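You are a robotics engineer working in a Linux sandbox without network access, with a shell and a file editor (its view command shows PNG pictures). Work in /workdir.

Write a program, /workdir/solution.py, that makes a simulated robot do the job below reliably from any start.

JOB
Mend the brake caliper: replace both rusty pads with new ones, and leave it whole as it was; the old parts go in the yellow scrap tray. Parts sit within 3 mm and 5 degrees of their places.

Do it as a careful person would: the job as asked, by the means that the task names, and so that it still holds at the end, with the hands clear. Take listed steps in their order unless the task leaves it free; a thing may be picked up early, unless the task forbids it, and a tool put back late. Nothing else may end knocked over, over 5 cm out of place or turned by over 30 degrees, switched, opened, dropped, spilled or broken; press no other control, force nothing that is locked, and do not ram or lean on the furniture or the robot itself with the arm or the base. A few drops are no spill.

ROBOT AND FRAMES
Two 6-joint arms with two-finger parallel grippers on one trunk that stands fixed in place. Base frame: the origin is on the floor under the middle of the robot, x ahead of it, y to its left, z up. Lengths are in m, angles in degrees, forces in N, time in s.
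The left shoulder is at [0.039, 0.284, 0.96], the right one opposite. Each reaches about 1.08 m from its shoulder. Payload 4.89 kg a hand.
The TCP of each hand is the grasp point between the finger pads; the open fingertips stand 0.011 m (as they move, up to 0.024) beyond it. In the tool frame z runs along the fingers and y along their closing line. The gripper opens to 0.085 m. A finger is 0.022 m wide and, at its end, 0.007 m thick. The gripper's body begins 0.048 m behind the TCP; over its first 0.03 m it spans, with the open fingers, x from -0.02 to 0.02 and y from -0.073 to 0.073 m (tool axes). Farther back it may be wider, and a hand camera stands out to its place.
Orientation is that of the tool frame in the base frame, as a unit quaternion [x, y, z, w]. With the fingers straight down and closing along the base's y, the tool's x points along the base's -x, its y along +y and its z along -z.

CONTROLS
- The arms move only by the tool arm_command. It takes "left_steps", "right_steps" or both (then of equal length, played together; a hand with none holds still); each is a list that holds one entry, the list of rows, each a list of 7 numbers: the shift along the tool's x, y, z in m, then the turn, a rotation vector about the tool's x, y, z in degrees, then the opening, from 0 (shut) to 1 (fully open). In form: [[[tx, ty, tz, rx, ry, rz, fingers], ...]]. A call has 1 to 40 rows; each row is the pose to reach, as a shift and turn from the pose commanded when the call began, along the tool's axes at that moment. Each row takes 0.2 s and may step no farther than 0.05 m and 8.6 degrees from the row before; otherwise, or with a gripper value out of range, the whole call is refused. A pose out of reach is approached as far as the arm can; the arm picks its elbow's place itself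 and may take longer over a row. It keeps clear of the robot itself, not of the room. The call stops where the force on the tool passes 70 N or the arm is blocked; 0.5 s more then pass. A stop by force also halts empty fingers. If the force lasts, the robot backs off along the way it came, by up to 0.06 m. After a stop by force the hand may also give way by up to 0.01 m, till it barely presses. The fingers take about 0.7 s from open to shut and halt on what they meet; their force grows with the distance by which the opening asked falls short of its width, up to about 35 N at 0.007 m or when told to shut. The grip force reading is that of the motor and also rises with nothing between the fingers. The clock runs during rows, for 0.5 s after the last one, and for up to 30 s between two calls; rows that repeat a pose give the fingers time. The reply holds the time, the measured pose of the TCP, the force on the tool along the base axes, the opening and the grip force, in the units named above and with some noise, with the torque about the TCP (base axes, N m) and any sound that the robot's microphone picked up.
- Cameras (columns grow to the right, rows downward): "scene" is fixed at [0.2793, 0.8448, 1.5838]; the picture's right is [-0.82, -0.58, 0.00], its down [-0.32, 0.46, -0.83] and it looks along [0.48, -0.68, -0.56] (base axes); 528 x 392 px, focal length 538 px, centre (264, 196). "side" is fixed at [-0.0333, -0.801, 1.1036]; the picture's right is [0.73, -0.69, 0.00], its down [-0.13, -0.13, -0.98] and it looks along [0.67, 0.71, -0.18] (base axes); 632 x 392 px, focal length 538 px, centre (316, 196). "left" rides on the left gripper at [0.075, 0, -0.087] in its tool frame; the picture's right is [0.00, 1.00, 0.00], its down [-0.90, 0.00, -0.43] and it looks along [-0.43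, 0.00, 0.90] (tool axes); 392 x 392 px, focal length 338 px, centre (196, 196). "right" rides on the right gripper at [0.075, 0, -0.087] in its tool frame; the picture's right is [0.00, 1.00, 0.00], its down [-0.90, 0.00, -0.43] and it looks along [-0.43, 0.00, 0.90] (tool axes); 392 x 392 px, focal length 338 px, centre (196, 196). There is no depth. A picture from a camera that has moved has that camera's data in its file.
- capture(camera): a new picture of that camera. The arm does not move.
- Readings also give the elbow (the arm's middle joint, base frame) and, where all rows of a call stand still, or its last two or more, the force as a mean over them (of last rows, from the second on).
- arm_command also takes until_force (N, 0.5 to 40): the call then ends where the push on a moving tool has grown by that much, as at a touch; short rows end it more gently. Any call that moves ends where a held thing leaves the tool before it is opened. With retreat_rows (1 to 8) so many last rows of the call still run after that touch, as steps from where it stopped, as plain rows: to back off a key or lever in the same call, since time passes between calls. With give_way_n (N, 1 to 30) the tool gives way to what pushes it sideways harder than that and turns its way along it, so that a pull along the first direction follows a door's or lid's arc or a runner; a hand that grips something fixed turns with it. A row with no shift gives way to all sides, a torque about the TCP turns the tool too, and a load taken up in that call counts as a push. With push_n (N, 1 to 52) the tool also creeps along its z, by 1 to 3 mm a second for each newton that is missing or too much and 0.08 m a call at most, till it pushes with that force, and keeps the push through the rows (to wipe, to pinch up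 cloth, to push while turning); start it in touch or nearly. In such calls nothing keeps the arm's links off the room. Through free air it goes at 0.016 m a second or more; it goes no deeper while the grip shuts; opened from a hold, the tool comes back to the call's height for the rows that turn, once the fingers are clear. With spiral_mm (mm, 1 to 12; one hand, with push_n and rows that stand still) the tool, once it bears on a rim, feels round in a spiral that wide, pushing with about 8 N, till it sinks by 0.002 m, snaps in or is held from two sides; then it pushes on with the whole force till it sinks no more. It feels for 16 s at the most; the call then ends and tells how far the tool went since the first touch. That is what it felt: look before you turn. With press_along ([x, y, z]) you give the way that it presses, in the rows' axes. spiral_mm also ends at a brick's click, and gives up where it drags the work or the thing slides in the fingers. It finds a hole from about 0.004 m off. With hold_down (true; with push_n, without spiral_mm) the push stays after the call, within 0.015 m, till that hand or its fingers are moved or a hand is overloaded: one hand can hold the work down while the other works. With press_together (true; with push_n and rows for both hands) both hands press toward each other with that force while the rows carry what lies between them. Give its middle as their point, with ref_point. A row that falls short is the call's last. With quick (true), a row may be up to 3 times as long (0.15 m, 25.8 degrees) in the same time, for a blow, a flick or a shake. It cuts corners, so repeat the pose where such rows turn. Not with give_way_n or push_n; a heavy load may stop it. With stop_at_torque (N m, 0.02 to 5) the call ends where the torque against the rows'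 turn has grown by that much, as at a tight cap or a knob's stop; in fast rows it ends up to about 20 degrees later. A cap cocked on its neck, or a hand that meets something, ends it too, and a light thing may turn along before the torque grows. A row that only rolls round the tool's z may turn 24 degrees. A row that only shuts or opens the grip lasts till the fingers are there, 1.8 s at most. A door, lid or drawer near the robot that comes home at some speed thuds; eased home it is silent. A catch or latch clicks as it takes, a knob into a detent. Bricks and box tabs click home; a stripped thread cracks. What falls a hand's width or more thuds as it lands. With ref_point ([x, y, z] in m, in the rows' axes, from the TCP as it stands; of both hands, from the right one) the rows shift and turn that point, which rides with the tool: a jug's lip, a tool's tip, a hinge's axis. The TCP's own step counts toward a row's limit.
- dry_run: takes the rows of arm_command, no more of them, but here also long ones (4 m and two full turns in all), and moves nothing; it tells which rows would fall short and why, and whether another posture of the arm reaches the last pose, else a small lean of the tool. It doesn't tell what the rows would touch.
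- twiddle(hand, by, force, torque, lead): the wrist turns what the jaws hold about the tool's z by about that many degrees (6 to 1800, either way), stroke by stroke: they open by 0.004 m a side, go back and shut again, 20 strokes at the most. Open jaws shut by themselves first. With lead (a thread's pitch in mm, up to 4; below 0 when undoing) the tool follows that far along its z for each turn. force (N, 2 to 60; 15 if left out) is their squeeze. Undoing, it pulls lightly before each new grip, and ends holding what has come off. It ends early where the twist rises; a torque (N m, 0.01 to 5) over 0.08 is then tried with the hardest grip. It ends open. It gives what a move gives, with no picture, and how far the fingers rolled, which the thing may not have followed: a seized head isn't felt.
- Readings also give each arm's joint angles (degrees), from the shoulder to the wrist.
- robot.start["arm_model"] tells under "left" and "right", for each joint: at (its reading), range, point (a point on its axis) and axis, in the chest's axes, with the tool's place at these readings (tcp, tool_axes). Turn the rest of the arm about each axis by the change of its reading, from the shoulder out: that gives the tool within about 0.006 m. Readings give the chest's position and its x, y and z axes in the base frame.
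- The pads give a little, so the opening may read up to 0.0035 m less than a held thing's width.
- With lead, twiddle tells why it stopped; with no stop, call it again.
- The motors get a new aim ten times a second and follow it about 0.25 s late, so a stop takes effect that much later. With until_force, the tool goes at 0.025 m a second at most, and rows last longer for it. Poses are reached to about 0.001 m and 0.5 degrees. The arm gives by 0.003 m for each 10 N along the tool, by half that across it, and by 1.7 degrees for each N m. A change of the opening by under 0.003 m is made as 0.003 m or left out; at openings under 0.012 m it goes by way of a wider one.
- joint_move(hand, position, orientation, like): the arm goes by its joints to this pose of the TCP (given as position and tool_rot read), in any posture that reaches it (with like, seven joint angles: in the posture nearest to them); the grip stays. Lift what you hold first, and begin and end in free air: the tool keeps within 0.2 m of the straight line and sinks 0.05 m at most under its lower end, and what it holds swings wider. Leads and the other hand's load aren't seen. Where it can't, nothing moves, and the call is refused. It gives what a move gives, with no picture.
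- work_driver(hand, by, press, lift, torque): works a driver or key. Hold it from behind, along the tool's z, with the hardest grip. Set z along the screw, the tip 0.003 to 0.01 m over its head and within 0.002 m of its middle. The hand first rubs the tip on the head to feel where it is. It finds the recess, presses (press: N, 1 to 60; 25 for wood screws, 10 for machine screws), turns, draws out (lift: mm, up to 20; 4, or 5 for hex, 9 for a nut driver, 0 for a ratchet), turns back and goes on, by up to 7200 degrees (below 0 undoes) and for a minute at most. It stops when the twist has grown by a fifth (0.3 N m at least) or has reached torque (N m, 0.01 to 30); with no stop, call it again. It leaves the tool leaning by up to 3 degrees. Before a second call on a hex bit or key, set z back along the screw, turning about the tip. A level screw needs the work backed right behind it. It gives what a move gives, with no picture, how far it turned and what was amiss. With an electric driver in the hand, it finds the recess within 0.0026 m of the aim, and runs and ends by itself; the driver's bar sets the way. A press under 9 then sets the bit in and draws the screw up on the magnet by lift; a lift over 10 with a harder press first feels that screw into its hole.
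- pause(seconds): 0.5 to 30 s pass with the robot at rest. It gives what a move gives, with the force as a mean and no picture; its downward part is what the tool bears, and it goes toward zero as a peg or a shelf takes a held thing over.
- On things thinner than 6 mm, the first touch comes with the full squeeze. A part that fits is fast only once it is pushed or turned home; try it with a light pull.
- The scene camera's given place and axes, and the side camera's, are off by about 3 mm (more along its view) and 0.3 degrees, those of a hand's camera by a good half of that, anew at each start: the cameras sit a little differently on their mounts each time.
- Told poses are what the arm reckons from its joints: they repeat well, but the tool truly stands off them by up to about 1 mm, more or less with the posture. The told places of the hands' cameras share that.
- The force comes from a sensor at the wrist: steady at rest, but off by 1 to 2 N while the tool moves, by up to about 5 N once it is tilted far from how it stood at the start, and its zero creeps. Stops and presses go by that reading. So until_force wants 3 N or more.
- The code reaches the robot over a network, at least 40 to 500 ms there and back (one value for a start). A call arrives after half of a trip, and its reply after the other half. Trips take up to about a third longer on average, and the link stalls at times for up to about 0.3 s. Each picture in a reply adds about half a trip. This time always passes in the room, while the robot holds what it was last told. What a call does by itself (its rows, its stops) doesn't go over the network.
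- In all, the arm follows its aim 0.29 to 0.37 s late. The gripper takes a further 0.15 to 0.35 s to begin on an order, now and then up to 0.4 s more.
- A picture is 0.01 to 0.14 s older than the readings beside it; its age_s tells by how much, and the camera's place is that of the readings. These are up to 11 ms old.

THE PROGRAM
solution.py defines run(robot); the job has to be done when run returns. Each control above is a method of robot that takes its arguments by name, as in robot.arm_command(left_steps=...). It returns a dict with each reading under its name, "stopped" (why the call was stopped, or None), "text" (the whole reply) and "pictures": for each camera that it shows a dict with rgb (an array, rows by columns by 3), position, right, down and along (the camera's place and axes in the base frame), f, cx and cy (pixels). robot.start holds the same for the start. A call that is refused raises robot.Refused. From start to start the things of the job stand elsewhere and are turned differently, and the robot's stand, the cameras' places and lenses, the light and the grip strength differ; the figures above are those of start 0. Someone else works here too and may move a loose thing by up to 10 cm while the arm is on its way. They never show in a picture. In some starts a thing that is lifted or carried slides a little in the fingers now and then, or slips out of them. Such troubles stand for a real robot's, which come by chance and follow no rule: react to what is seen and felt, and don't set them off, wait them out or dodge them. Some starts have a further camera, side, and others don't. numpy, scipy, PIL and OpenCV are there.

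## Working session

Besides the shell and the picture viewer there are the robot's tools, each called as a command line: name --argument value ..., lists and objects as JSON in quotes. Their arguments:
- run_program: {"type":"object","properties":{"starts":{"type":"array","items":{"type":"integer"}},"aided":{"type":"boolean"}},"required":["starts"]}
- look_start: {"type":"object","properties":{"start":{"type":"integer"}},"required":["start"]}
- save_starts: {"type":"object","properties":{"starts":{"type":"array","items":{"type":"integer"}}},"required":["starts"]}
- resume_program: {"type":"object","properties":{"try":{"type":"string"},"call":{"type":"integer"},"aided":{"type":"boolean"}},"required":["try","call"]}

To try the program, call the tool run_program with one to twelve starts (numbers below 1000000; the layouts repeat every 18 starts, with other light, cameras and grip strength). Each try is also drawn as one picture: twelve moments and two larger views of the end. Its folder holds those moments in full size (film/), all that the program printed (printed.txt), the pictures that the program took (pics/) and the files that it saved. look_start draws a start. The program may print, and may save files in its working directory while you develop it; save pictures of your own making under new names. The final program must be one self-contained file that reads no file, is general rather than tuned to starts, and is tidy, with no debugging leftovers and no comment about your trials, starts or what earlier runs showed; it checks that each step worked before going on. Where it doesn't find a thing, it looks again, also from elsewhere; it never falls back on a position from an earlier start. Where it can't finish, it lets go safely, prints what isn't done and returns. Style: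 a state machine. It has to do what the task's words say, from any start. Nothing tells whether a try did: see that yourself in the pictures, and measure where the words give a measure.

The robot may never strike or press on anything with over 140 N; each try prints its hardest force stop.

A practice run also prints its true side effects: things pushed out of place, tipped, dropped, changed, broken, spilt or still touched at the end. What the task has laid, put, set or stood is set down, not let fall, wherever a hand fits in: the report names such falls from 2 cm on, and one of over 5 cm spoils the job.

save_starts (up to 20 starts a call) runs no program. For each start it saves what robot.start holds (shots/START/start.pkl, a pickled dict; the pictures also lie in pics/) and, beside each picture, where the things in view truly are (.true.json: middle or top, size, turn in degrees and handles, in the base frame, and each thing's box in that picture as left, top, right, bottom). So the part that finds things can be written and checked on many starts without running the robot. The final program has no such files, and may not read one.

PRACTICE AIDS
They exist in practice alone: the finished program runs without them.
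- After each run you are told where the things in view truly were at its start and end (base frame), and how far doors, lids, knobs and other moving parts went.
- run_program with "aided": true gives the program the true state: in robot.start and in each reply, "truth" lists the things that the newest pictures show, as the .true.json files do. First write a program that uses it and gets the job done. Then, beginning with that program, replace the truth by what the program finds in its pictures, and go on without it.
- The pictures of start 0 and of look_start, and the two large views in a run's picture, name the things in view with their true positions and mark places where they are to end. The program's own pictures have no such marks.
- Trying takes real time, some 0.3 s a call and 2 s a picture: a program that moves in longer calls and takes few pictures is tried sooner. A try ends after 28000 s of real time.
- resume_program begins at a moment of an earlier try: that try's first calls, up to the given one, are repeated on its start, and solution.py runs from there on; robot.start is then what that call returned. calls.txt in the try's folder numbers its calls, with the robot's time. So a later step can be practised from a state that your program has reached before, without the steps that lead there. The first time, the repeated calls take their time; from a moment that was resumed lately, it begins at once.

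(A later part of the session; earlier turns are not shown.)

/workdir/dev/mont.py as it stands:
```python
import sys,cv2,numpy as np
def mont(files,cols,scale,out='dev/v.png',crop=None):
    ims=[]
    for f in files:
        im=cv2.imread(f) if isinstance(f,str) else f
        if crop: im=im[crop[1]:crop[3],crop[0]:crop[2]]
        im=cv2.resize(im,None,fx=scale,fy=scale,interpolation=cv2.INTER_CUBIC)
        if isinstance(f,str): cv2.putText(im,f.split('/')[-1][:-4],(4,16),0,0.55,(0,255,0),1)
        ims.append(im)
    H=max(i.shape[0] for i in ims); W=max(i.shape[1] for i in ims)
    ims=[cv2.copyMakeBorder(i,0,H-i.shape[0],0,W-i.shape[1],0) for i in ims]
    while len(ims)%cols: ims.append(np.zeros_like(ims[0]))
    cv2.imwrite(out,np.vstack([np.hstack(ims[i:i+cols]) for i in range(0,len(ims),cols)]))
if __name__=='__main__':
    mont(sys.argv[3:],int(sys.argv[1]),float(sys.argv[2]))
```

```bash
cd /workdir; cat dev/src/70*; cat dev/debug.py dev/build.sh dev/lg.sh
```

```text
# ---------------------------------------------------------------- measuring and finding things

STANDING = (4, 4, 2, 0.4, 0.4, 3)


class Eyes:
    """Keeps the world up to date from pictures."""

    def __init__(self, world, hands):
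        self.world, self.hands = world, hands

    def around(self, *without):
        return [thing for thing in self.world.things(*without) if thing.host not in self.hands]

    def look(self, hand):
        view = hand.look()
        view.robot += [Body(fingers(other.gap), other.pose) for other in self.hands if other is not hand]
        for load in self.world.riders(hand):
            self.measure_in_hand(load, hand, view)
            view.robot.append(load.at(load.pose))
        return view

    def best_fit(self, solids, poses, views, others, freedom, reaches, anchor=np.eye(4)):
        """(quality, pose) of the best fit from several first guesses."""
        results = [(0.0, None)]
        for pose in poses:
            body, support = fit(Body(solids, pose), views, others, freedom, pose @ anchor, reaches)
            shown, pixels = presence(body, views, others)
            outlined = support if any(solid.exact for solid in solids) else 0.8
            results.append((shown * outlined * min(1, pixels / 60), body.pose))
            if results[-1][0] > 0.7:
                break
        return max(results, key=lambda result: result[0])

    def measure(self, thing, view):
        """Measure a thing anew from close by. False if it isn't about where it was."""
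        world, others = self.world, self.around(thing)
        freedom, guesses = (STANDING if thing in world.fixtures else thing.play(world)), [thing.pose]
        if isinstance(thing, Pin) and thing.host not in (world.caliper, world.rest):
            seeds = scattered(thing.pose[None], 3000, freedom, thing.middle, np.random.default_rng(0))
            scores, poses = climb(Evidence([view], others).pin_score, seeds, np.divide(freedom, 3), thing.middle, 6)
            quality, pose = 2 * scores[0], poses[0]
        else:
            if isinstance(thing, Pin) and thing.host is world.caliper:
                guesses += [thing.pose @ shift(world.standing_out(thing) - out) for out in range(0, 66, 6)]
            quality, pose = max((self.best_fit(thing.solids, guesses, [view], others, freedom, reaches)
                                 for reaches in ((6, 3, 2), (14, 7, 3, 2))), key=lambda result: result[0])
        if quality > 0.3:
            thing.put(pose, thing.host)
        return quality > 0.3

    def measure_in_hand(self, part, hand, view):
        """A held part can only slide and swing between the fingers."""
        if isinstance(part, Pin):
            quality, pose = self.best_fit(PIN[:1], [part.pose], [view], self.around(), (0, 0, 1.5, 0, 0, 0), (12, 5, 2))
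        else:
            pivot = shift(z=75)
            guesses = [part.pose @ shift(z=-down) @ pivot @ turn(Y, swing) @ inverse(pivot)
                       for swing in (0, -12, 12, -25, 25, -45, 45) for down in (0, 7)]
            quality, pose = self.best_fit(part.solids, guesses, [view], self.around(), (4, 0.7, 5, 1, 8, 1),
                                          (16, 8, 4, 2), pivot)
        if quality > 0.3:
            part.put(pose, hand)
        return quality > 0.3

    def locate(self, thing, views):
        """Search the table for a standing thing, together with the parts that sit in it."""
        solids, others = self.world.assembly(thing), self.around(thing, *self.world.riders(thing))
        yaws = heading(thing.pose[:, 0]) + np.arange(-60, 61, 6) if thing.known else np.arange(0, 360, 8)
        guesses = Evidence(views, others).candidates(Body(solids, self.world.table.pose), yaws, 4)
        freedom, reaches = (10, 10, 1, 0, 0, 10), (6, 4, 2)
        quality, pose = self.best_fit(solids, guesses, views, others, freedom, reaches)
        if thing.known:
            there, same = self.best_fit(solids, [thing.pose], views, others, freedom, reaches)
            if there > max(0.25, quality - 0.08):
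                quality, pose = there, same
        if quality > 0.25:
            thing.put(pose)
        return quality > 0.25

    def stray_pin(self, pin, views):
        """(quality, pose) of a pin that lies anywhere: from its brass head, or in the tray, where that doesn't stand out."""
        world, evidence = self.world, Evidence(views, self.around(pin))
        heads = evidence.peaks("brass", world.table.place[2] + np.arange(0.005, 0.125, 0.005), 0.016, 30)
        turns = np.array([turn(Z, yaw) @ turn(Y, dip) for yaw in range(0, 360, 3) for dip in (3, -6, 12, -16, 24, -30, 45)])
        floor = apply(world.tray.pose, np.array(list(itertools.product(range(-48, 49, 6), range(-108, 109, 6), [11.5]))) * MM)
        seeds = [np.array([frame(p) for p in places])[:, None] @ spins for places, spins in ((heads, turns), (floor, turns[::7]))]
        results = [climb(evidence.pin_score, poses.reshape(-1, 4, 4), (3, 2.5, 2.5, 0, 3, 3), np.eye(4), 40) for poses in seeds]
        scores, poses = max(results, key=lambda result: result[0][0])
        return 2 * scores[0], levelled(poses[0])

    def stray_pad(self, pad, views):
        """(quality, pose) of a pad that lies anywhere, at any angle."""
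        world, others, colour = self.world, self.around(pad), pad.solids[0].colour
        evidence, random = Evidence(views, others), np.random.default_rng(0)
        places = evidence.peaks(colour, world.table.place[2] + np.arange(0.005, 0.125, 0.01), 0.06, 6)
        anyhow = scattered(np.array([frame(p) for p in places]), 6000, (15, 15, 15, 180, 180, 180), np.eye(4), random) @ inverse(pad.middle)
        flat = [pose for stance in pad.stances for pose in evidence.candidates(
            Body(pad.solids, raised(world.table.pose, 2) @ stance), np.arange(0, 360, 12), 4)]
        guesses = []
        for seeds in (np.array(flat), anyhow):
            for pose in climb(lambda poses: evidence.pad_score(poses, colour), seeds, (5, 5, 5, 9, 9, 9), pad.middle)[1]:
                if len(guesses) < (4 if len(seeds) == len(flat) else 10) and all(sum(apart(pose, other)) > 20 for other in guesses):
                    guesses.append(pose)
        return max((self.best_fit(pad.solids, [pose], views, others, (6, 6, 6, 8, 8, 8), (5, 3, 2, 2), pad.middle)
                    for pose in guesses), key=lambda result: result[0])

    def seek(self, part, views):
        """Search for a part in the seats that it fits, and then everywhere else."""
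        world, others = self.world, self.around(part)
        if isinstance(part, Pin):
            places = [(world.rest, world.free(world.rest, REST_SEATS), (4, 1, 0.5, 0, 0, 1)),
                      (world.caliper, [seat @ shift(-out) for seat in world.free(world.caliper, PIN_SEATS)
                                       for out in range(0, 90, 8)], (4, 0.5, 0.5, 0, 0, 0))]
        else:
            places = [(host, world.free(host, seats), (2, 1, 1, 0.5, 3, 1))
                      for host, seats in ((world.rack, RACK_SEATS), (world.caliper, PAD_SEATS))]
        quality, pose, host = max(((*self.best_fit(part.solids, poses, views, others, freedom, (5, 3, 2)), host)
                                   for host, poses, freedom in places), key=lambda result: result[0])
        if quality < 0.5:
            stray, where = (self.stray_pin if isinstance(part, Pin) else self.stray_pad)(part, views)
            if stray > max(0.3, quality + 0.1) and (quality < 0.3 or apart(pose, where)[0] > 6):
                world.come_to_rest(part, where)
                return True
        if quality > 0.3:
            part.put(pose, host)
        return quality > 0.3

    def take_stock(self, views):
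        """Find every thing in some views of the table. Returns one that the job needs and that isn't found, if any."""
        world = self.world
        for thing in world.fixtures:
            if not self.locate(thing, views) and thing in (world.caliper, world.tray, world.rack):
                return thing
        for part in self.around(*world.fixtures):
            shown, pixels = presence(part, views, self.around(part))
            if pixels > 80 and shown < 0.15:
                part.lose()
        return next((part for part in world.parts if not part.known and not self.seek(part, views)), None)


# ======== development only
import pickle, time as _time, traceback, builtins as _b, zlib
np.set_printoptions(precision=1, suppress=True, linewidth=220)
DROPS = 0.0
_S = dict(truth=None, job=None, n=0, snaps=[], log=[], q=0, pose=None, left={}, seen={})
_LOG = open("log.txt", "w")
def _p(*a): _b.print(*a, file=_LOG, flush=True)
def _snap():
    j = _S["job"]
    return dict(n=_S["n"], things=[(t.name, "table" if t.host is j.world.table else getattr(t.host, "name", None), t.offset) for t in j.world.fixtures + j.world.parts], hands=[(h.name, h.base, h.home, h.pose, h.gap) for h in j.hands])
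def print(*a):
    _b.print(f"#{_S['n']}", *a); _p("!!", f"#{_S['n']}", *a)
    if _S["job"]: _S["snaps"].append(_snap())
_NAMES = {"caliper": "red caliper", "tray": "yellow scrap tray", "pin": "pad pin", "rusty pad": "rusty pad", "new pad": "new blue pad", "leaflet": "brake pad leaflet"}
def _err(th):
    T = [t for t in _S["truth"] or [] if t["name"] == _NAMES.get(th.name) and "centre" in t]
    if not T or not th.known: return ""
    pose = th.pose
    c = apply(pose, np.array({"caliper": (0, 0, 44.5), "tray": (0, 0, 14), "pin": (46, 0, 0), "rusty pad": (1.5, 0, 41), "new pad": (5, 0, 41), "leaflet": (0, 0, 133)}[th.name]) * MM)
    t = min(T, key=lambda t: np.linalg.norm(t["centre"] - c))
    return f"err {pose[:3, :3].T @ (c - t['centre']) / MM} yaw {heading(pose[:, 0]):.1f}/{(t['yaw'] + 270) % 360 - 180:.0f} tilt {angle_between(pose[:3, 2], Z):.1f}/{t.get('tilt')}"
class _Spy:
    def __init__(s, r): s.r, s.start, s.Refused = r, r.start, r.Refused
    def __getattr__(s, k):
        def f(**kw):
            o = getattr(s.r, k)(**kw); _S["n"] += 1
            if o.get("truth"):
                _S["truth"] = o["truth"]; _S["seen"][_S["n"]] = o["truth"]
            if k == "arm_command":
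                h = "left" if "left_steps" in kw else "right"; opt = {a: b for a, b in kw.items() if "steps" not in a and a != "press_along"}
                if opt or o["stopped"] or "short" in o["text"]:
                    _p(f"  #{_S['n']} {o['time_s']:.0f}s {h[0]} {opt} F{np.array(o[h + '_wrist_force'])} gap {o[h + '_finger_gap'] * 1e3:.1f} {str(o['stopped'] or '')[:70]}" + (o["text"][:300] if "short" in o["text"] else ""))
            return o
        return f
def _wrap(cls, name, after, before=None):
    old = getattr(cls, name)
    def new(self, *a, **k):
        if before: before(self, *a, **k)
        r = old(self, *a, **k); after(self, r, *a, **k); return r
    new.__name__ = name; setattr(cls, name, new)
def _bf(self, r, *a, **k): _S["q"] = max(_S["q"], r[0])
_wrap(Eyes, "best_fit", _bf); _wrap(Eyes, "stray_pin", _bf)
_cl = climb
def climb(*a):
    r = _cl(*a); _S["climb"] = r[0][0]; return r
def _pack(v):
    if not hasattr(v, "packed"): v.packed = (v.rgb.clip(0, 255).astype(np.uint8), v.pose, [([(s.colour, s.points, s.exact) for s in b.solids], b.pose) for b in v.robot])
    return v.packed
def _before(self, th, *a): _S.update(q=0, climb=0, before=_snap(), t0=_time.process_time())
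def _keep(tag, th, views):
    w = _S["job"].world
    _S["log"].append(dict(n=_S["n"], tag=tag, k=(w.fixtures + w.parts).index(th), q=_S["q"], pose=th.pose if th.known else None, before=_S["before"], views=[_pack(v) for v in views]))
def _m(verb):
    def f(self, r, th, views):
        host = "table" if th.host is self.world.table else getattr(th.host, "name", None)
        _p(f" #{_S['n']} {verb} {th.name} q{_S['q']:.2f}" + (f" c{_S['climb']:.2f}" if _S["climb"] else "") + f" {'' if r else 'FAILED '}{_err(th)}" + (f" in {host} {th.offset[:3, 3] / MM} {rotation_vector(th.offset)}" if th.known and th not in self.world.fixtures else "") + (f" {_time.process_time() - _S['t0']:.0f}s" if verb == "seek" else ""))
        _keep(verb + " " + th.name, th, views if isinstance(views, list) else [views])
    return f
for _n, _v in (("measure", "see"), ("locate", "find"), ("seek", "seek")): _wrap(Eyes, _n, _m(_v), _before)
def _mh(self, r, th, hand, view):
    g = inverse(th.offset) @ shift(z=24.2)
    _p(f" #{_S['n']} hand {th.name} q{_S['q']:.2f} {'' if r else 'FAILED '}tip {g[:3, 3] / MM} t{np.degrees(np.arccos(-g[2, 2])):.1f} {_err(th)}"); _keep("hand " + th.name, th, [view])
_wrap(Eyes, "measure_in_hand", _mh, _before)
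_rand = np.random.default_rng(0)
def _tk(self, r, hand, part, grip, way):
    g = grip @ shift(z=24.2); _p(f" took {part.name} {hand.name} tip {g[:3, 3] / MM} t{np.degrees(np.arccos(-g[2, 2])):.0f} cam {grip[:3, 0]} gap {hand.gap:.1f}")
    count = _S.setdefault("dropped", {}).get(part, 0)
    _S["left"][part] = _rand.uniform(20, 520) + (100 if isinstance(part, Pin) and way.host else 0) if _rand.random() < DROPS and not count else np.inf
_wrap(Job, "take", _tk)
_wrap(Job, "next_state", lambda self, r, *a: _p(f"== #{_S['n']} {r.__name__} cpu {_time.process_time():.0f}"))
_wrap(Job, "release", lambda *a: 0, lambda self, hand, part, pose, host: _p(f"   release at {(inverse(pose) @ part.pose)[:3, 3] / MM}"))
def _init(self, r, robot):
    global _rand, MOST_SETBACKS
    _S.update(job=self); _rand = np.random.default_rng(zlib.crc32(robot.start["pictures"]["scene"]["rgb"].tobytes()))
    if DROPS: MOST_SETBACKS = 12
_wrap(Job, "__init__", _init)
_mv = Job.move
def _move(self, hand, *waypoints, **options):
    load = self.world.load(hand)
    if load and waypoints and _S["left"].get(load, np.inf) < np.inf:
        poses, last = route([hand.pose, *waypoints], 10, 5), hand.pose
        for k, pose in enumerate(poses):
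            _S["left"][load] -= apart(last, pose)[0]; last = pose
            if _S["left"][load] < 0:
                _S["left"][load] = np.inf; _S["dropped"][load] = 1
                if hand.move(*poses[:k + 1], **options): break
                _b.print(f"#{_S['n']} (let fall)"); _p(f" #{_S['n']} DROP at {load.place / MM}")
                hand.move(opening=load.width + 12, settle=3); hand.move(opening=0)
                if hand.gap < 3: return _mv(self, hand)
                return _mv(self, hand, *poses[k:], **options)
    return _mv(self, hand, *waypoints, **options)
Job.move = _move
_run = run
def run(robot):
    t0 = _time.process_time()
    try: _run(_Spy(robot))
    except Exception: print(traceback.format_exc()[-900:])
    _p("cpu", round(_time.process_time() - t0)); pickle.dump(dict(log=_S["log"], snaps=_S["snaps"], truth=_S["seen"]), open("log.pkl", "wb"))
cd /workdir; if [ "$1" = final ]; then cat dev/src/*.py > solution.py; else cat dev/src/*.py dev/debug.py > solution.py; fi; python3 -c "import ast;ast.parse(open('solution.py').read())"; wc -l solution.py
# usage: lg.sh run from to
awk -v a=$2 -v b=$3 '{ if (match($0,/#[0-9]+/)) n=substr($0,RSTART+1,RLENGTH-1)+0; if (n>=a && n<=b) print }' /workdir/runs/$1/log.txt | sed -E "s/stopped in row ([0-9]+) \([a-z]+ hand\): the force on the tool changed.*/STOP\1/; s/'until_force': /uf/; s/  +/ /g; s/\[ /[/g" | cut -c1-${4:-150}
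```

```bash
cd /workdir; cat dev/src/80*; cat dev/common.py
```

```text
# ---------------------------------------------------------------- the job

# Where a hand looks from: ahead of its shoulder, inwards and up (m), turned inwards and tilted ahead (degrees).
VANTAGES = [((0.52, 0.22, 0.13, 0, 15), (0.52, 0.22, 0.13, 50, 28)),
            ((0.68, 0.12, 0.12, 25, 12), (0.62, 0.36, 0.12, 10, 22)),
            ((0.50, 0.02, 0.20, -10, 25), (0.66, 0.26, 0.16, 60, 8))]
MOST_SETBACKS, MOST_STEPS = 8, 70


class Setback(Exception):
    """A step didn't work out. The job looks again and goes on from what it then sees."""


class Job:
    """A state machine: each state is a method that returns the next one."""

    def __init__(self, robot):
        readings = dict(robot.start)
        self.robot, self.world = robot, World()
        self.hands = [Hand(robot, readings, name) for name in HANDS]
        self.planner, self.eyes = Planner(self.world, self.hands), Eyes(self.world, self.hands)
        self.troubles = (Setback, robot.Refused)
        self.holder = None
        self.setbacks = 0

    def run(self):
        state = self.survey
        for _ in range(MOST_STEPS):
            try:
                state = state()
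            except self.troubles as trouble:
                print(f"{state.__name__}: {trouble}")
                self.setbacks += 1
                state = self.survey
            if not state or self.setbacks > MOST_SETBACKS:
                break
        if state:
            self.give_up()

    def next_state(self, all_done=None):
        """The step that is due, judged by where the parts are."""
        world, held = self.world, self.held()
        pins_in = any(pin.host is world.caliper for pin in world.pins)
        old_pads_gone = all(pad.host is world.tray for pad in world.old_pads)
        pads_done = old_pads_gone and all(map(world.seated, world.new_pads))
        if held in world.old_pads:
            return self.scrap_pad
        if held in world.new_pads:
            return self.fit_pad if old_pads_gone and not pins_in else self.set_aside
        if held:
            return self.thread_pin if pads_done else self.set_aside
        if pads_done:
            if all(map(world.seated, world.pins)):
                return all_done or self.survey
            standing_out = any(pin.host is world.caliper and not world.seated(pin) for pin in world.pins)
            return self.press_pin if standing_out else self.thread_pin
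        if any(pin.host in (None, world.tray) for pin in world.pins):
            return self.gather_pin
        if pins_in and any(pad.host is world.caliper for pad in world.old_pads) or pins_in and old_pads_gone:
            return self.draw_pin
        return self.fit_pad if old_pads_gone else self.scrap_pad

    # ---- the states

    def survey(self):
        """Look over the table and find every thing anew, from more places if one is missing."""
        views = []
        self.let_go_of_caliper()
        for turn_taken in range(len(VANTAGES)):
            for hand in self.hands:
                views += self.look_around(hand, VANTAGES[(turn_taken + self.setbacks // 3) % len(VANTAGES)])
            missing = self.eyes.take_stock(views)
            if not missing:
                return self.next_state(self.finish)
        raise Setback(f"the {missing.name} isn't to be seen")

    def draw_pin(self):
        world, planner = self.world, self.planner
        pin = next(pin for pin in world.pins if pin.host is world.caliper)
        hand, grip, way, _ = self.choose(pin, FIRM_GRIPS[Pin], planner.drawing(pin.pose), planner.berths(pin))
        self.take(hand, pin, grip, way)
        for pose in way.poses[1:]:
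            if (pose - pin.pose)[:3, 3] @ pose[:3, 0] < 0 and self.move(hand, pose @ grip, step=5, settle=0, until_force=40):
                self.release(hand, pin, pin.pose, world.caliper)
                raise Setback("the pin doesn't come out")
        self.let_go_of_caliper()
        return self.set_aside

    def gather_pin(self):
        """Pick up a pin that has fallen into the tray or onto something."""
        self.pick(next(pin for pin in self.world.pins if pin.host in (None, self.world.tray)), [])
        return self.set_aside

    def set_aside(self):
        world, part = self.world, self.held()
        hand = part.host
        way = self.bring(part, self.planner.berths)
        if not way:
            self.put_down(hand)
            raise Setback(f"the {part.name} has no good place as it is held")
        self.move(hand, raised(way.poses[0], -4) @ inverse(part.offset), step=4, until_force=3 if isinstance(part, Pin) else 6)
        self.release(hand, part, way.poses[0] if way.host else world.flat(part, part.pose), way.host or world.table)
        self.sight(hand, part)
        return self.next_state()

    def scrap_pad(self):
        world, places = self.world, self.planner.scrap_places
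        pad = self.held() or min((pad for pad in world.old_pads[::-1] if pad.host is not world.tray),
                                 key=lambda pad: pad.host is world.caliper)
        way = (self.held() or self.pick(pad, places(pad), any_grip=True)) and self.bring(pad, places)
        if not way:
            return self.set_aside
        hand, (low, steep, _) = pad.host, way.poses
        self.move(hand, steep @ inverse(pad.offset), step=5, settle=0, until_force=5)
        self.move(hand, low @ inverse(pad.offset), step=4, until_force=25)
        self.release(hand, pad, world.laid(pad, steep), world.tray)
        self.sight(hand, pad)
        return self.next_state()

    def fit_pad(self):
        world, seats = self.world, self.planner.pad_seats
        pad = self.held() or min((pad for pad in world.new_pads if not world.seated(pad)), key=lambda pad: pad.host is world.rack)
        way = (self.held() or self.pick(pad, seats(pad))) and self.bring(pad, seats)
        if not way:
            return self.set_aside
        hand, seat = pad.host, way.poses[0]
        for across in (0, -2, 2):
            self.move(hand, seat @ shift(across, 0, 68) @ inverse(pad.offset), step=8)
            self.move(hand, seat @ shift(across, 0, -5) @ inverse(pad.offset), step=4, until_force=7)
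            if pad.place[2] - seat[2, 3] < 4 * MM:
                self.release(hand, pad, seat, world.caliper)
                self.sight(hand, pad)
                return self.next_state()
            self.move(hand, moved(hand.pose, Z * (seat[2, 3] + 0.075 - pad.place[2])), step=8)
            self.eyes.look(hand)
        raise Setback("the pad catches on its way in")

    def thread_pin(self):
        """Guide a pin through the lugs and the pads' ears, as far as the fingers can push it."""
        world, seats = self.world, self.planner.pin_seats
        pin = self.held() or min((pin for pin in world.pins if not world.seated(pin)), key=lambda pin: pin.host is not None)
        way = (self.held() or self.pick(pin, seats(pin))) and self.bring(pin, seats)
        if not way:
            return self.set_aside
        hand = pin.host
        self.hold_caliper(hand, way.poses @ inverse(pin.offset))
        nearly_home, _, before, above, _ = way.poses
        self.move(hand, *np.array([above, above, before]) @ inverse(pin.offset), step=12, until_force=10)
        for dip in (0, 2.5, -2.5, 5, -5):
            grip = turn(Y, -dip) @ inverse(pin.offset)
            self.move(hand, before @ grip, step=8)
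            self.move(hand, before @ shift(56) @ grip, step=4, settle=0, until_force=7)
            if world.standing_out(pin) < 60:
                self.move(hand, nearly_home @ grip, step=4, settle=0, until_force=30)
                self.release(hand, pin, nearly_home @ shift(12 - world.standing_out(pin)), world.caliper)
                return self.press_pin
            self.move(hand, before @ grip, step=8, settle=0)
        raise Setback("the pin doesn't find its hole")

    def press_pin(self):
        """Press a pin home with the shut fingertips."""
        world, planner = self.world, self.planner
        pin = next(pin for pin in world.pins if pin.host is world.caliper and not world.seated(pin))
        pin.put(levelled(pin.pose), world.caliper)
        ways = planner.drawing(pin.pose)
        hand, grip, way, _ = self.choose(pin, FIRM_GRIPS[Pin], ways, ways, self.holder and [planner.other(self.holder)])
        self.approach(hand, pin, grip, way)
        seat, push = way.poses[0], fingertip_push(grip)
        start = seat @ shift(-world.standing_out(pin) - 10) @ push
        self.move(hand, raised(start, 35), step=12, opening=0)
        if self.move(hand, start, step=5, settle=1, until_force=8):
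            self.move(hand, raised(start, 35), step=12)
            raise Setback("the fingertips missed the pin")
        self.move(hand, seat @ shift(7 + self.setbacks) @ push, step=3, until_force=38)
        self.move(hand, seat @ shift(-8) @ push, backed(seat @ shift(-8) @ grip, 36), step=12)
        self.sight(hand, pin)
        self.let_go_of_caliper()
        if not world.seated(pin):
            raise Setback("the pin doesn't go home")
        return self.next_state()

    def finish(self):
        for hand in self.hands:
            self.park(hand)
        print("Both pads are changed.")

    def give_up(self):
        world = self.world
        with contextlib.suppress(*self.troubles):
            self.let_go_of_caliper()
            if self.held():
                self.set_aside()
        for hand, step in itertools.product(self.hands, (self.put_down, self.park)):
            with contextlib.suppress(*self.troubles):
                step(hand)
        print(f"Not done: {sum(pad.host is not world.tray for pad in world.old_pads)} rusty pad(s) not in the tray,",
              f"{sum(not world.seated(pad) for pad in world.new_pads)} new pad(s) not fitted,",
              f"{sum(not (world.caliper.known and world.seated(pin)) for pin in world.pins)} pin(s) not home.")

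    # ---- steps that the states share

    def held(self):
        return next((part for part in self.world.parts if part.host in self.hands), None)

    def choose(self, part, grips, sources, targets, hands=None):
        for needed in (0.8, -1.0, -2.5):
            choice = self.planner.transfer(part, grips, sources, targets, hands, needed)
            if choice:
                return choice
        raise Setback(f"no hand can take the {part.name} to its place")

    def move(self, hand, *waypoints, **options):
        """Move a hand and notice if its load slips out. Tells why the robot stopped, if it did."""
        stopped, load = hand.move(*waypoints, **options), self.world.load(hand)
        if load and hand.gap < 3:
            load.lose()
            raise Setback(f"the {load.name} slipped out of the fingers")
        return stopped

    def travel(self, hand, goal, opening=None):
        """Go through free air. On the last stretch, down among the things, feel for obstacles."""
        load, gap = self.world.load(hand), hand.gap if opening is None else opening
        path = self.planner.path(hand, goal, gap)
        if not path:
            raise Setback("no clear path")
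        step = 25 if load else 45
        poses = route([hand.pose, *np.repeat(path, 2, axis=0)], step, 7)
        free = max((k + 1 for k, pose in enumerate(poses) if self.planner.height(pose, gap, load) > 0.12), default=0)
        stopped = free and self.move(hand, *poses[:free], step=step, settle=1, opening=opening)
        if not stopped and poses[free:]:
            stopped = self.move(hand, *poses[free:], step=10, settle=1, opening=opening, until_force=10)
        if stopped:
            self.move(hand, raised(hand.pose, 30))
            raise Setback("the arm met something on its way")

    def park(self, hand):
        if apart(hand.pose, hand.home)[0] > 30 and hand is not self.holder and not self.world.load(hand):
            self.travel(hand, hand.home)

    def look_around(self, hand, vantages):
        """Pictures of the table. A hand with a load stays over it."""
        planner, other, views = self.planner, self.planner.other(hand), []
        if self.world.load(hand):
            self.travel(hand, planner.within_reach(hand, raised(hand.pose, max(0, 1000 - hand.pose[2, 3] / MM))))
            return [self.eyes.look(hand)]
        self.park(other)
        for ahead, inwards, up, swing, tilt in vantages:
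            goal = upright(hand.base + (ahead, -inwards * hand.side, up), -swing * hand.side) @ turn(Y, -tilt) @ FINGERS_DOWN
            if planner.room(hand, goal, WIDEST, rival=planner.arm_balls(other, other.pose, other.gap)) > 15:
                self.travel(hand, goal)
                if hand.opening < WIDEST - 1:
                    self.move(hand, opening=WIDEST, settle=1)
                views.append(self.eyes.look(hand))
        return views

    def sight(self, hand, part):
        """Measure a resting part, and the caliper if it sits in that, from close by."""
        view = self.eyes.look(hand)
        if part.host is self.world.caliper and not self.eyes.measure(part.host, view):
            raise Setback("the caliper isn't where it was")
        if not self.eyes.measure(part, view):
            part.lose()
            raise Setback(f"the {part.name} isn't where it should be")

    def approach(self, hand, part, grip, way):
        """Go to a part, measure it and return the tool's pose to grip it. For a pin in the caliper, the other hand holds that."""
        aim = frame(axes=(inverse(part.pose) @ way.poses[0])[:3, :3]) @ grip
        self.park(self.planner.other(hand))
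        self.travel(hand, backed(part.pose @ aim), part.opening)
        if isinstance(part, Pin) and part.host is self.world.caliper and not self.holder:
            self.watch_caliper(hand)
            self.hold_caliper(hand, way.poses @ grip)
        self.sight(hand, part)
        return part.pose @ aim

    def take(self, hand, part, grip, way):
        tool = self.approach(hand, part, grip, way)
        if self.move(hand, tool @ shift(z=-14), tool, step=5, settle=1, until_force=8):
            self.move(hand, hand.pose @ shift(z=-0.5), settle=0)
        reached = apart(hand.pose, tool)[0] < 3.5
        if reached:
            self.move(hand, opening=0)
        if not reached or abs(hand.gap - part.width) > 4:
            self.move(hand, opening=part.opening, settle=1)
            self.move(hand, backed(hand.pose))
            part.lose()
            raise Setback(f"the fingers missed the {part.name}")
        part.host, part.offset = hand, inverse(grip)

    def pick(self, part, targets, any_grip=False):
        """Take a resting part and lift it clear. True if the grip suits one of the targets, False if only a berth."""
        planner, host = self.planner, part.host
        firm, sources = FIRM_GRIPS[type(part)], planner.ways_up(part, part.pose)
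        every = firm + ROUGH_GRIPS[type(part)]
        direct = planner.transfer(part, firm, sources, targets) or any_grip and planner.transfer(part, every, sources, targets)
        hand, grip, way, _ = direct or self.choose(part, every, sources, planner.berths(part))
        self.take(hand, part, grip, way)
        start = hand.pose
        if self.move(hand, moved(start, (way.poses[1] - way.poses[0])[:3, 3]), step=5, settle=0, until_force=15):
            self.move(hand, start, step=5, until_force=10)
            self.release(hand, part, part.pose, host)
            raise Setback(f"the {part.name} doesn't come up")
        return bool(direct)

    def bring(self, part, targets):
        """Carry a part till it hovers, measured in the fingers, at a place that is measured too. None if the grip suits none."""
        hand = part.host
        self.park(self.planner.other(hand))
        for tried in range(4):
            ways = targets(part)
            for way in ways:
                distance, angle = apart(way.poses[-1], part.pose)
                way.cost += tried and min(3, distance / 30 + angle / 10)
            _, way = self.planner.best_way(hand, part, inverse(part.offset), ways, needed=-1.5)
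            if not way:
                return None
            distance, angle = apart(way.poses[-1], part.pose)
            if tried and distance < 8 and angle < 5:
                return way
            self.travel(hand, way.poses[-1] @ inverse(part.offset))
            view = self.eyes.look(hand)
            if way.host and not self.eyes.measure(way.host, view):
                raise Setback(f"the {way.host.name} isn't where it was")
        raise Setback(f"the {part.name} doesn't come to rest before its place")

    def release(self, hand, part, pose, host):
        part.put(pose, host)
        self.move(hand, opening=part.opening, settle=1)
        self.move(hand, hand.pose @ shift(z=-14), backed(hand.pose, 36), step=12)

    def put_down(self, hand):
        """Lower a hand's load onto whatever is under it, and let go."""
        load = self.world.load(hand)
        if load:
            self.move(hand, raised(hand.pose, -self.planner.height(hand.pose, hand.gap, load) / MM - 3), step=8, until_force=5)
            self.release(hand, load, load.pose, None)
            load.lose()

    def hold_caliper(self, worker, tools):
        """Press the caliper down with the other hand, clear of a worker that has it in view and will go through `tools`."""
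        hand, caliper = self.planner.other(worker), self.world.caliper
        tool = self.planner.hold(hand, worker, [*tools, worker.pose], Pin.opening)
        if tool is None:
            raise Setback("the other hand can't reach the caliper")
        tool = inverse(caliper.pose) @ tool
        self.travel(hand, raised(caliper.pose @ tool, 35), 0)
        self.watch_caliper(worker)
        self.holder = hand
        self.move(hand, raised(caliper.pose @ tool, 18), step=12, settle=0)
        if not self.move(hand, raised(caliper.pose @ tool, -10), step=4, until_force=5) or apart(hand.pose, caliper.pose @ tool)[0] > 7:
            raise Setback("the holding hand missed the caliper")
        self.move(hand, settle=10, push_n=30, hold_down=True, press_along=[float(v) for v in -hand.pose[2, :3]])
        self.watch_caliper(worker)

    def watch_caliper(self, hand):
        if not self.eyes.measure(self.world.caliper, self.eyes.look(hand)):
            raise Setback("the caliper isn't where it was")

    def let_go_of_caliper(self):
        hand, self.holder = self.holder, None
        if hand:
            self.move(hand, raised(hand.pose, 45), step=12)
            self.park(hand)


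def run(robot):
    Job(robot).run()
import glob,json,pickle,sys,time
sys.path.insert(0,'/workdir/dev')
from mont import mont
def loadsrc(*names):
    for f in sorted(glob.glob('/workdir/dev/src/*.py')):
        if not names or any(n in f for n in names): exec(compile(open(f).read(),f,'exec'),globals())
def loadpic(f):
    import cv2,numpy as np
    d=json.load(open(f[:-4]+'.json')); d={k:np.array(v) if isinstance(v,list) else v for k,v in d.items()}
    d['rgb']=cv2.imread(f)[:,:,::-1].copy(); return d
def draw(view,bodies,others=(),s=2,gamma=0.75,reach=3):
    im=cv2.resize((255*(view.rgb[:,:,::-1]/255)**gamma).astype(np.uint8),None,fx=s,fy=s,interpolation=cv2.INTER_CUBIC)
    for b in bodies:
        P,N,I,O=outline(view,b,[o for o in list(bodies)+list(others) if o is not b])
        if not len(P): continue
        uv=view.project(apply(b.pose,P)); off,good=find_edges(view,uv,N,I,O,reach)
        for p,o,g in zip(uv,off,good):
            c=(0,255,0) if g and abs(o)<1.2 else (255,255,0) if g else (255,0,255)
            cv2.circle(im,(int(p[0]*s*16-8),int(p[1]*s*16-8)),14,c,-1,cv2.LINE_AA,4)
    return im
def wire(view,bodies,s=2,gamma=0.75,im=None,col=(0,255,0)):
    if im is None: im=cv2.resize((255*(view.rgb[:,:,::-1]/255)**gamma).astype(np.uint8),None,fx=s,fy=s,interpolation=cv2.INTER_CUBIC)
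    for b in bodies:
        for so in b.solids:
            P=apply(b.pose,so.points)
            if apply(inverse(view.pose),P)[:,2].min()<0.01: continue
            h=cv2.convexHull((view.project(P)*s*16-8).astype(np.int32))
            cv2.polylines(im,[h],True,col,1,cv2.LINE_AA,4)
    return im
def truths(i,name):
    T={}
    for f in glob.glob(f'/workdir/shots/{i}/pics/*.true.json'):
        for t in json.load(open(f))['things']:
            if t['name']==name and 'centre' in t: T[tuple(t['centre'])]=t
    return [T[k] for k in sorted(T)]
def fitdims(build,P,sig,reaches=(8,6,4,3,3,2,2),show=None,s=1.5,cols=3):
    """build(dict)->list of (view,[bodies fitted],[others])"""
    keys=list(P); x=np.array([P[k] for k in keys],float); x0=x.copy(); sg=np.array([sig(k) for k in keys])
    for reach in reaches:
        T=[]
        for v,Bs,Os in build(dict(zip(keys,x))):
            for b in Bs:
                Pn,N,I,O=outline(v,b,[o for o in Bs+Os if o is not b])
                if not len(Pn): T.append(None); continue
                uv=v.project(apply(b.pose,Pn)); off,good=find_edges(v,uv,N,I,O,reach)
                Pn,N,uv,off=Pn[good],N[good],uv[good],off[good]
                own=np.argmin([np.abs((Pn@q.planes[:,:3].T+q.planes[:,3]).max(1))+(0 if q.exact else 1) for q in b.solids],0)
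                T.append((N,(uv*N).sum(1)+off,own))
        def res(x):
            out=[]; it=iter(T)
            for v,Bs,Os in build(dict(zip(keys,x))):
                for b in Bs:
                    t=next(it)
                    if t is None: continue
                    N,at,own=t; r=np.zeros(len(N))
                    for j in np.unique(own):
                        m=own==j; q=v.project(apply(b.pose,b.solids[j].points)); r[m]=(N[m]@q.T).max(1)-at[m]
                    out.append(r)
            return np.concatenate(out)
        r=res(x); J=np.column_stack([(res(x+e*0.05)-res(x-e*0.05))/0.1 for e in np.eye(len(x))]); d=np.zeros(len(x))
        for _ in range(5):
            w=1/(1+((r+J@d)/max(0.5,reach/4))**2)**2
            d=-np.linalg.solve((J.T*w)@J+np.diag(1/sg**2),(J.T*w)@r+(x-x0)/sg**2)
        x+=d
    print(len(r),'median',np.median(np.abs(r))); R=dict(zip(keys,x)); print({k:round(float(v),2) for k,v in R.items()})
    L=build(R); mont([draw(v,Bs,Os,s=s) for v,Bs,Os in ([L[i] for i in show] if show else L)],cols,1)
    return R
def six(p,n): return np.array([p[n+c] for c in 'xyzabc'])
def sixp(n): return {n+c:0. for c in 'xyzabc'}
def cam0():
    return frame([0.075,0,-0.087],Rotation.from_matrix(np.column_stack([[0,1,0],[-0.9012,0,-0.4334],[-0.4334,0,0.9012]])).as_matrix())
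def view0(f,gap=85):
    pc=loadpic(f); m=shift(-1.06,1.41,-2.96) if 'left' in f else shift(-0.77,-0.21,-0.91); tip=11 if gap>60 else 24
    F=[b for s in(-1,1) for b in (box('finger',(-12,12),(s*(gap/2-0.5),s*(gap/2+9)),(tip-40,tip+1),exact=False),box('finger',(-20,20),(s*(gap/2),s*70),(-60,tip-30),exact=False))]
    return View(pc,camera_pose(pc)@m,[Body(F,camera_pose(pc)@inverse(cam0()))])

def surveyviews(d):
    V=[]
    for h in HANDS:
        fs=sorted(glob.glob(f'{d}/pics/*_{h}.png')); p0=loadpic(fs[0]); C=cam0()
        b,sup=fit(Body(fingers(85.2,True),np.eye(4)),[View(p0,C)],[],(2,2,2,.2,.2,.2),anchor=C,reaches=(12,6,3,2)); mount=inverse(b.pose)@C
        P=[loadpic(f) for f in fs[1:3]]; g=white_balance([p['rgb'] for p in P])
        for p in P:
            tool=camera_pose(p)@inverse(C); V.append(View(p,tool@mount,[Body(fingers(85.2),tool)],g)); V[-1].gains=g
    return V
def merged(bodies):
    return [Solid(s.colour,apply(b.pose,s.points)/MM,s.exact) for b in bodies for s in b.solids]
class FakeHand:
    def __init__(s,n,base,home,pose,gap): s.name,s.base,s.home,s.pose,s.gap=n,base,home,pose,gap; s.side=np.sign(base[1])
_C={}
def runlog(d):
    if d not in _C: _C[d]=pickle.load(open(f'/workdir/runs/{d}/log.pkl','rb'))
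    return _C[d]
def unsnap(sn):
    w=World(); H=[FakeHand(*h) for h in sn['hands']]; by={x.name:x for x in w.fixtures+H}; by['table']=w.table
    for t,(n,host,off) in zip(w.fixtures+w.parts,sn['things']): t.host,t.offset=by.get(host),off
    return w,H
def loadsnap(d,k=0):
    w,H=unsnap(runlog(d)['snaps'][k]); return w,H,Planner(w,H)
def unview(v):
    rgb,p,rob=v; return View(dict(rgb=rgb,f=338.,cx=196,cy=196),p,[Body([Solid(c,P/MM,e) for c,P,e in so],bp) for so,bp in rob])
def replay(e):
    w,H=unsnap(e['before']); V=[unview(v) for v in e['views']]
    if e['tag'].startswith('hand'): V[0].robot=V[0].robot[:2]
    return Eyes(w,H),(w.fixtures+w.parts)[e['k']],V
def entry(d,n,tag): return [e for e in runlog(d)['log'] if e['n']==n and tag in e['tag']][-1]
```

```bash
cd /workdir; bash dev/build.sh
```

```text
1744 solution.py
```

run_program --starts '[0,4,22,6]' --aided true

```text
start 0: the program ran to its end; ended at 452 s after 189 calls; force stops 0; side effects: none; picture: runs/011_start0/film.png
truly, at the start (base frame, m): red caliper middle [0.899, -0.057, 0.784], turned -68.0 degrees; new blue pad middle [0.842, 0.19, 0.787], turned -90.0 degrees; new blue pad middle [0.778, 0.19, 0.787], turned 90.0 degrees; pad pin middle [0.883, -0.036, 0.82], turned -68.0 degrees; pad pin middle [0.902, -0.084, 0.82], turned -68.0 degrees; rusty pad middle [0.92, -0.049, 0.807], turned -68.0 degrees; rusty pad middle [0.878, -0.066, 0.807], turned 112.0 degrees; scrap top [0.703, -0.03, 0.744], turned -90.0 degrees; yellow scrap tray middle [0.703, -0.03, 0.754], turned -90.0 degrees
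truly, at the end (base frame, m): red caliper middle [0.9, -0.057, 0.784], turned -68.0 degrees; new blue pad middle [0.918, -0.051, 0.807], turned -68.0 degrees; new blue pad middle [0.882, -0.065, 0.807], turned 112.0 degrees; pad pin middle [0.883, -0.036, 0.82], turned -69.0 degrees; pad pin middle [0.903, -0.084, 0.82], turned -68.0 degrees; rusty pad middle [0.703, 0.015, 0.748], turned -179.0 degrees; rusty pad middle [0.703, -0.078, 0.748], turned 0.0 degrees; scrap top [0.703, -0.03, 0.744], turned -90.0 degrees
#189 Both pads are changed.

start 4: the program ran to its end; ended at 500 s after 187 calls; force stops 0; side effects: none; picture: runs/011_start4/film.png
truly, at the start (base frame, m): red caliper middle [0.874, 0.115, 0.784], turned -17.0 degrees; new blue pad middle [0.66, 0.042, 0.787], turned 0.0 degrees; new blue pad middle [0.66, -0.022, 0.787], turned 180.0 degrees; pad pin middle [0.847, 0.116, 0.82], turned -17.0 degrees; pad pin middle [0.897, 0.101, 0.82], turned -17.0 degrees; rusty pad middle [0.881, 0.137, 0.807], turned -17.0 degrees; rusty pad middle [0.867, 0.094, 0.807], turned 163.0 degrees; scrap top [0.88, -0.097, 0.744], turned 0.0 degrees; brake pad leaflet middle [0.831, 0.365, 0.873], turned 5.0 degrees; yellow scrap tray middle [0.88, -0.097, 0.754], turned 0.0 degrees
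truly, at the end (base frame, m): red caliper middle [0.874, 0.115, 0.784], turned -17.0 degrees; new blue pad middle [0.88, 0.133, 0.807], turned -17.0 degrees; new blue pad middle [0.869, 0.097, 0.807], turned 163.0 degrees; pad pin middle [0.847, 0.116, 0.82], turned -17.0 degrees; pad pin middle [0.897, 0.101, 0.82], turned -17.0 degrees; rusty pad middle [0.928, -0.099, 0.748], turned -180.0 degrees; rusty pad middle [0.833, -0.098, 0.748], turned 0.0 degrees; scrap top [0.88, -0.097, 0.744], turned 0.0 degrees
#187 Both pads are changed.

start 22: the program ran to its end; ended at 485 s after 189 calls; force stops 0; side effects: none; picture: runs/011_start22/film.png
truly, at the start (base frame, m): red caliper middle [0.874, 0.115, 0.784], turned -17.0 degrees; new blue pad middle [0.66, 0.042, 0.787], turned 0.0 degrees; new blue pad middle [0.66, -0.022, 0.787], turned 180.0 degrees; pad pin middle [0.847, 0.116, 0.82], turned -17.0 degrees; pad pin middle [0.897, 0.101, 0.82], turned -17.0 degrees; rusty pad middle [0.881, 0.137, 0.807], turned -17.0 degrees; rusty pad middle [0.867, 0.094, 0.807], turned 163.0 degrees; scrap top [0.88, -0.097, 0.744], turned 0.0 degrees; brake pad leaflet middle [0.831, 0.365, 0.873], turned 5.0 degrees
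truly, at the end (base frame, m): red caliper middle [0.874, 0.115, 0.784], turned -17.0 degrees; new blue pad middle [0.869, 0.097, 0.807], turned 163.0 degrees; new blue pad middle [0.88, 0.134, 0.807], turned -17.0 degrees; pad pin middle [0.897, 0.101, 0.82], turned -17.0 degrees; pad pin middle [0.847, 0.116, 0.82], turned -17.0 degrees; rusty pad middle [0.833, -0.098, 0.748], turned -180.0 degrees; rusty pad middle [0.926, -0.099, 0.748], turned 0.0 degrees; scrap top [0.88, -0.097, 0.744], turned 0.0 degrees
#189 Both pads are changed.

start 6: the program ran to its end; ended at 541 s after 187 calls; force stops 0; side effects: none; picture: runs/011_start6/film.png
truly, at the start (base frame, m): red caliper middle [0.904, -0.179, 0.784], turned -57.0 degrees; new blue pad middle [0.842, 0.14, 0.787], turned -90.0 degrees; new blue pad middle [0.778, 0.14, 0.787], turned 90.0 degrees; pad pin middle [0.884, -0.161, 0.82], turned -57.0 degrees; pad pin middle [0.912, -0.205, 0.82], turned -57.0 degrees; rusty pad middle [0.923, -0.167, 0.807], turned -57.0 degrees; rusty pad middle [0.885, -0.191, 0.807], turned 123.0 degrees; scrap top [0.703, -0.08, 0.744], turned -90.0 degrees; yellow scrap tray middle [0.703, -0.08, 0.754], turned -90.0 degrees
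truly, at the end (base frame, m): red caliper middle [0.905, -0.18, 0.784], turned -57.0 degrees; new blue pad middle [0.921, -0.169, 0.807], turned -57.0 degrees; new blue pad middle [0.889, -0.19, 0.807], turned 123.0 degrees; pad pin middle [0.885, -0.161, 0.82], turned -57.0 degrees; pad pin middle [0.913, -0.205, 0.82], turned -57.0 degrees; rusty pad middle [0.703, -0.035, 0.748], turned 180.0 degrees; rusty pad middle [0.703, -0.128, 0.748], turned 0.0 degrees; scrap top [0.703, -0.08, 0.744], turned -90.0 degrees
#187 Both pads are changed.
```

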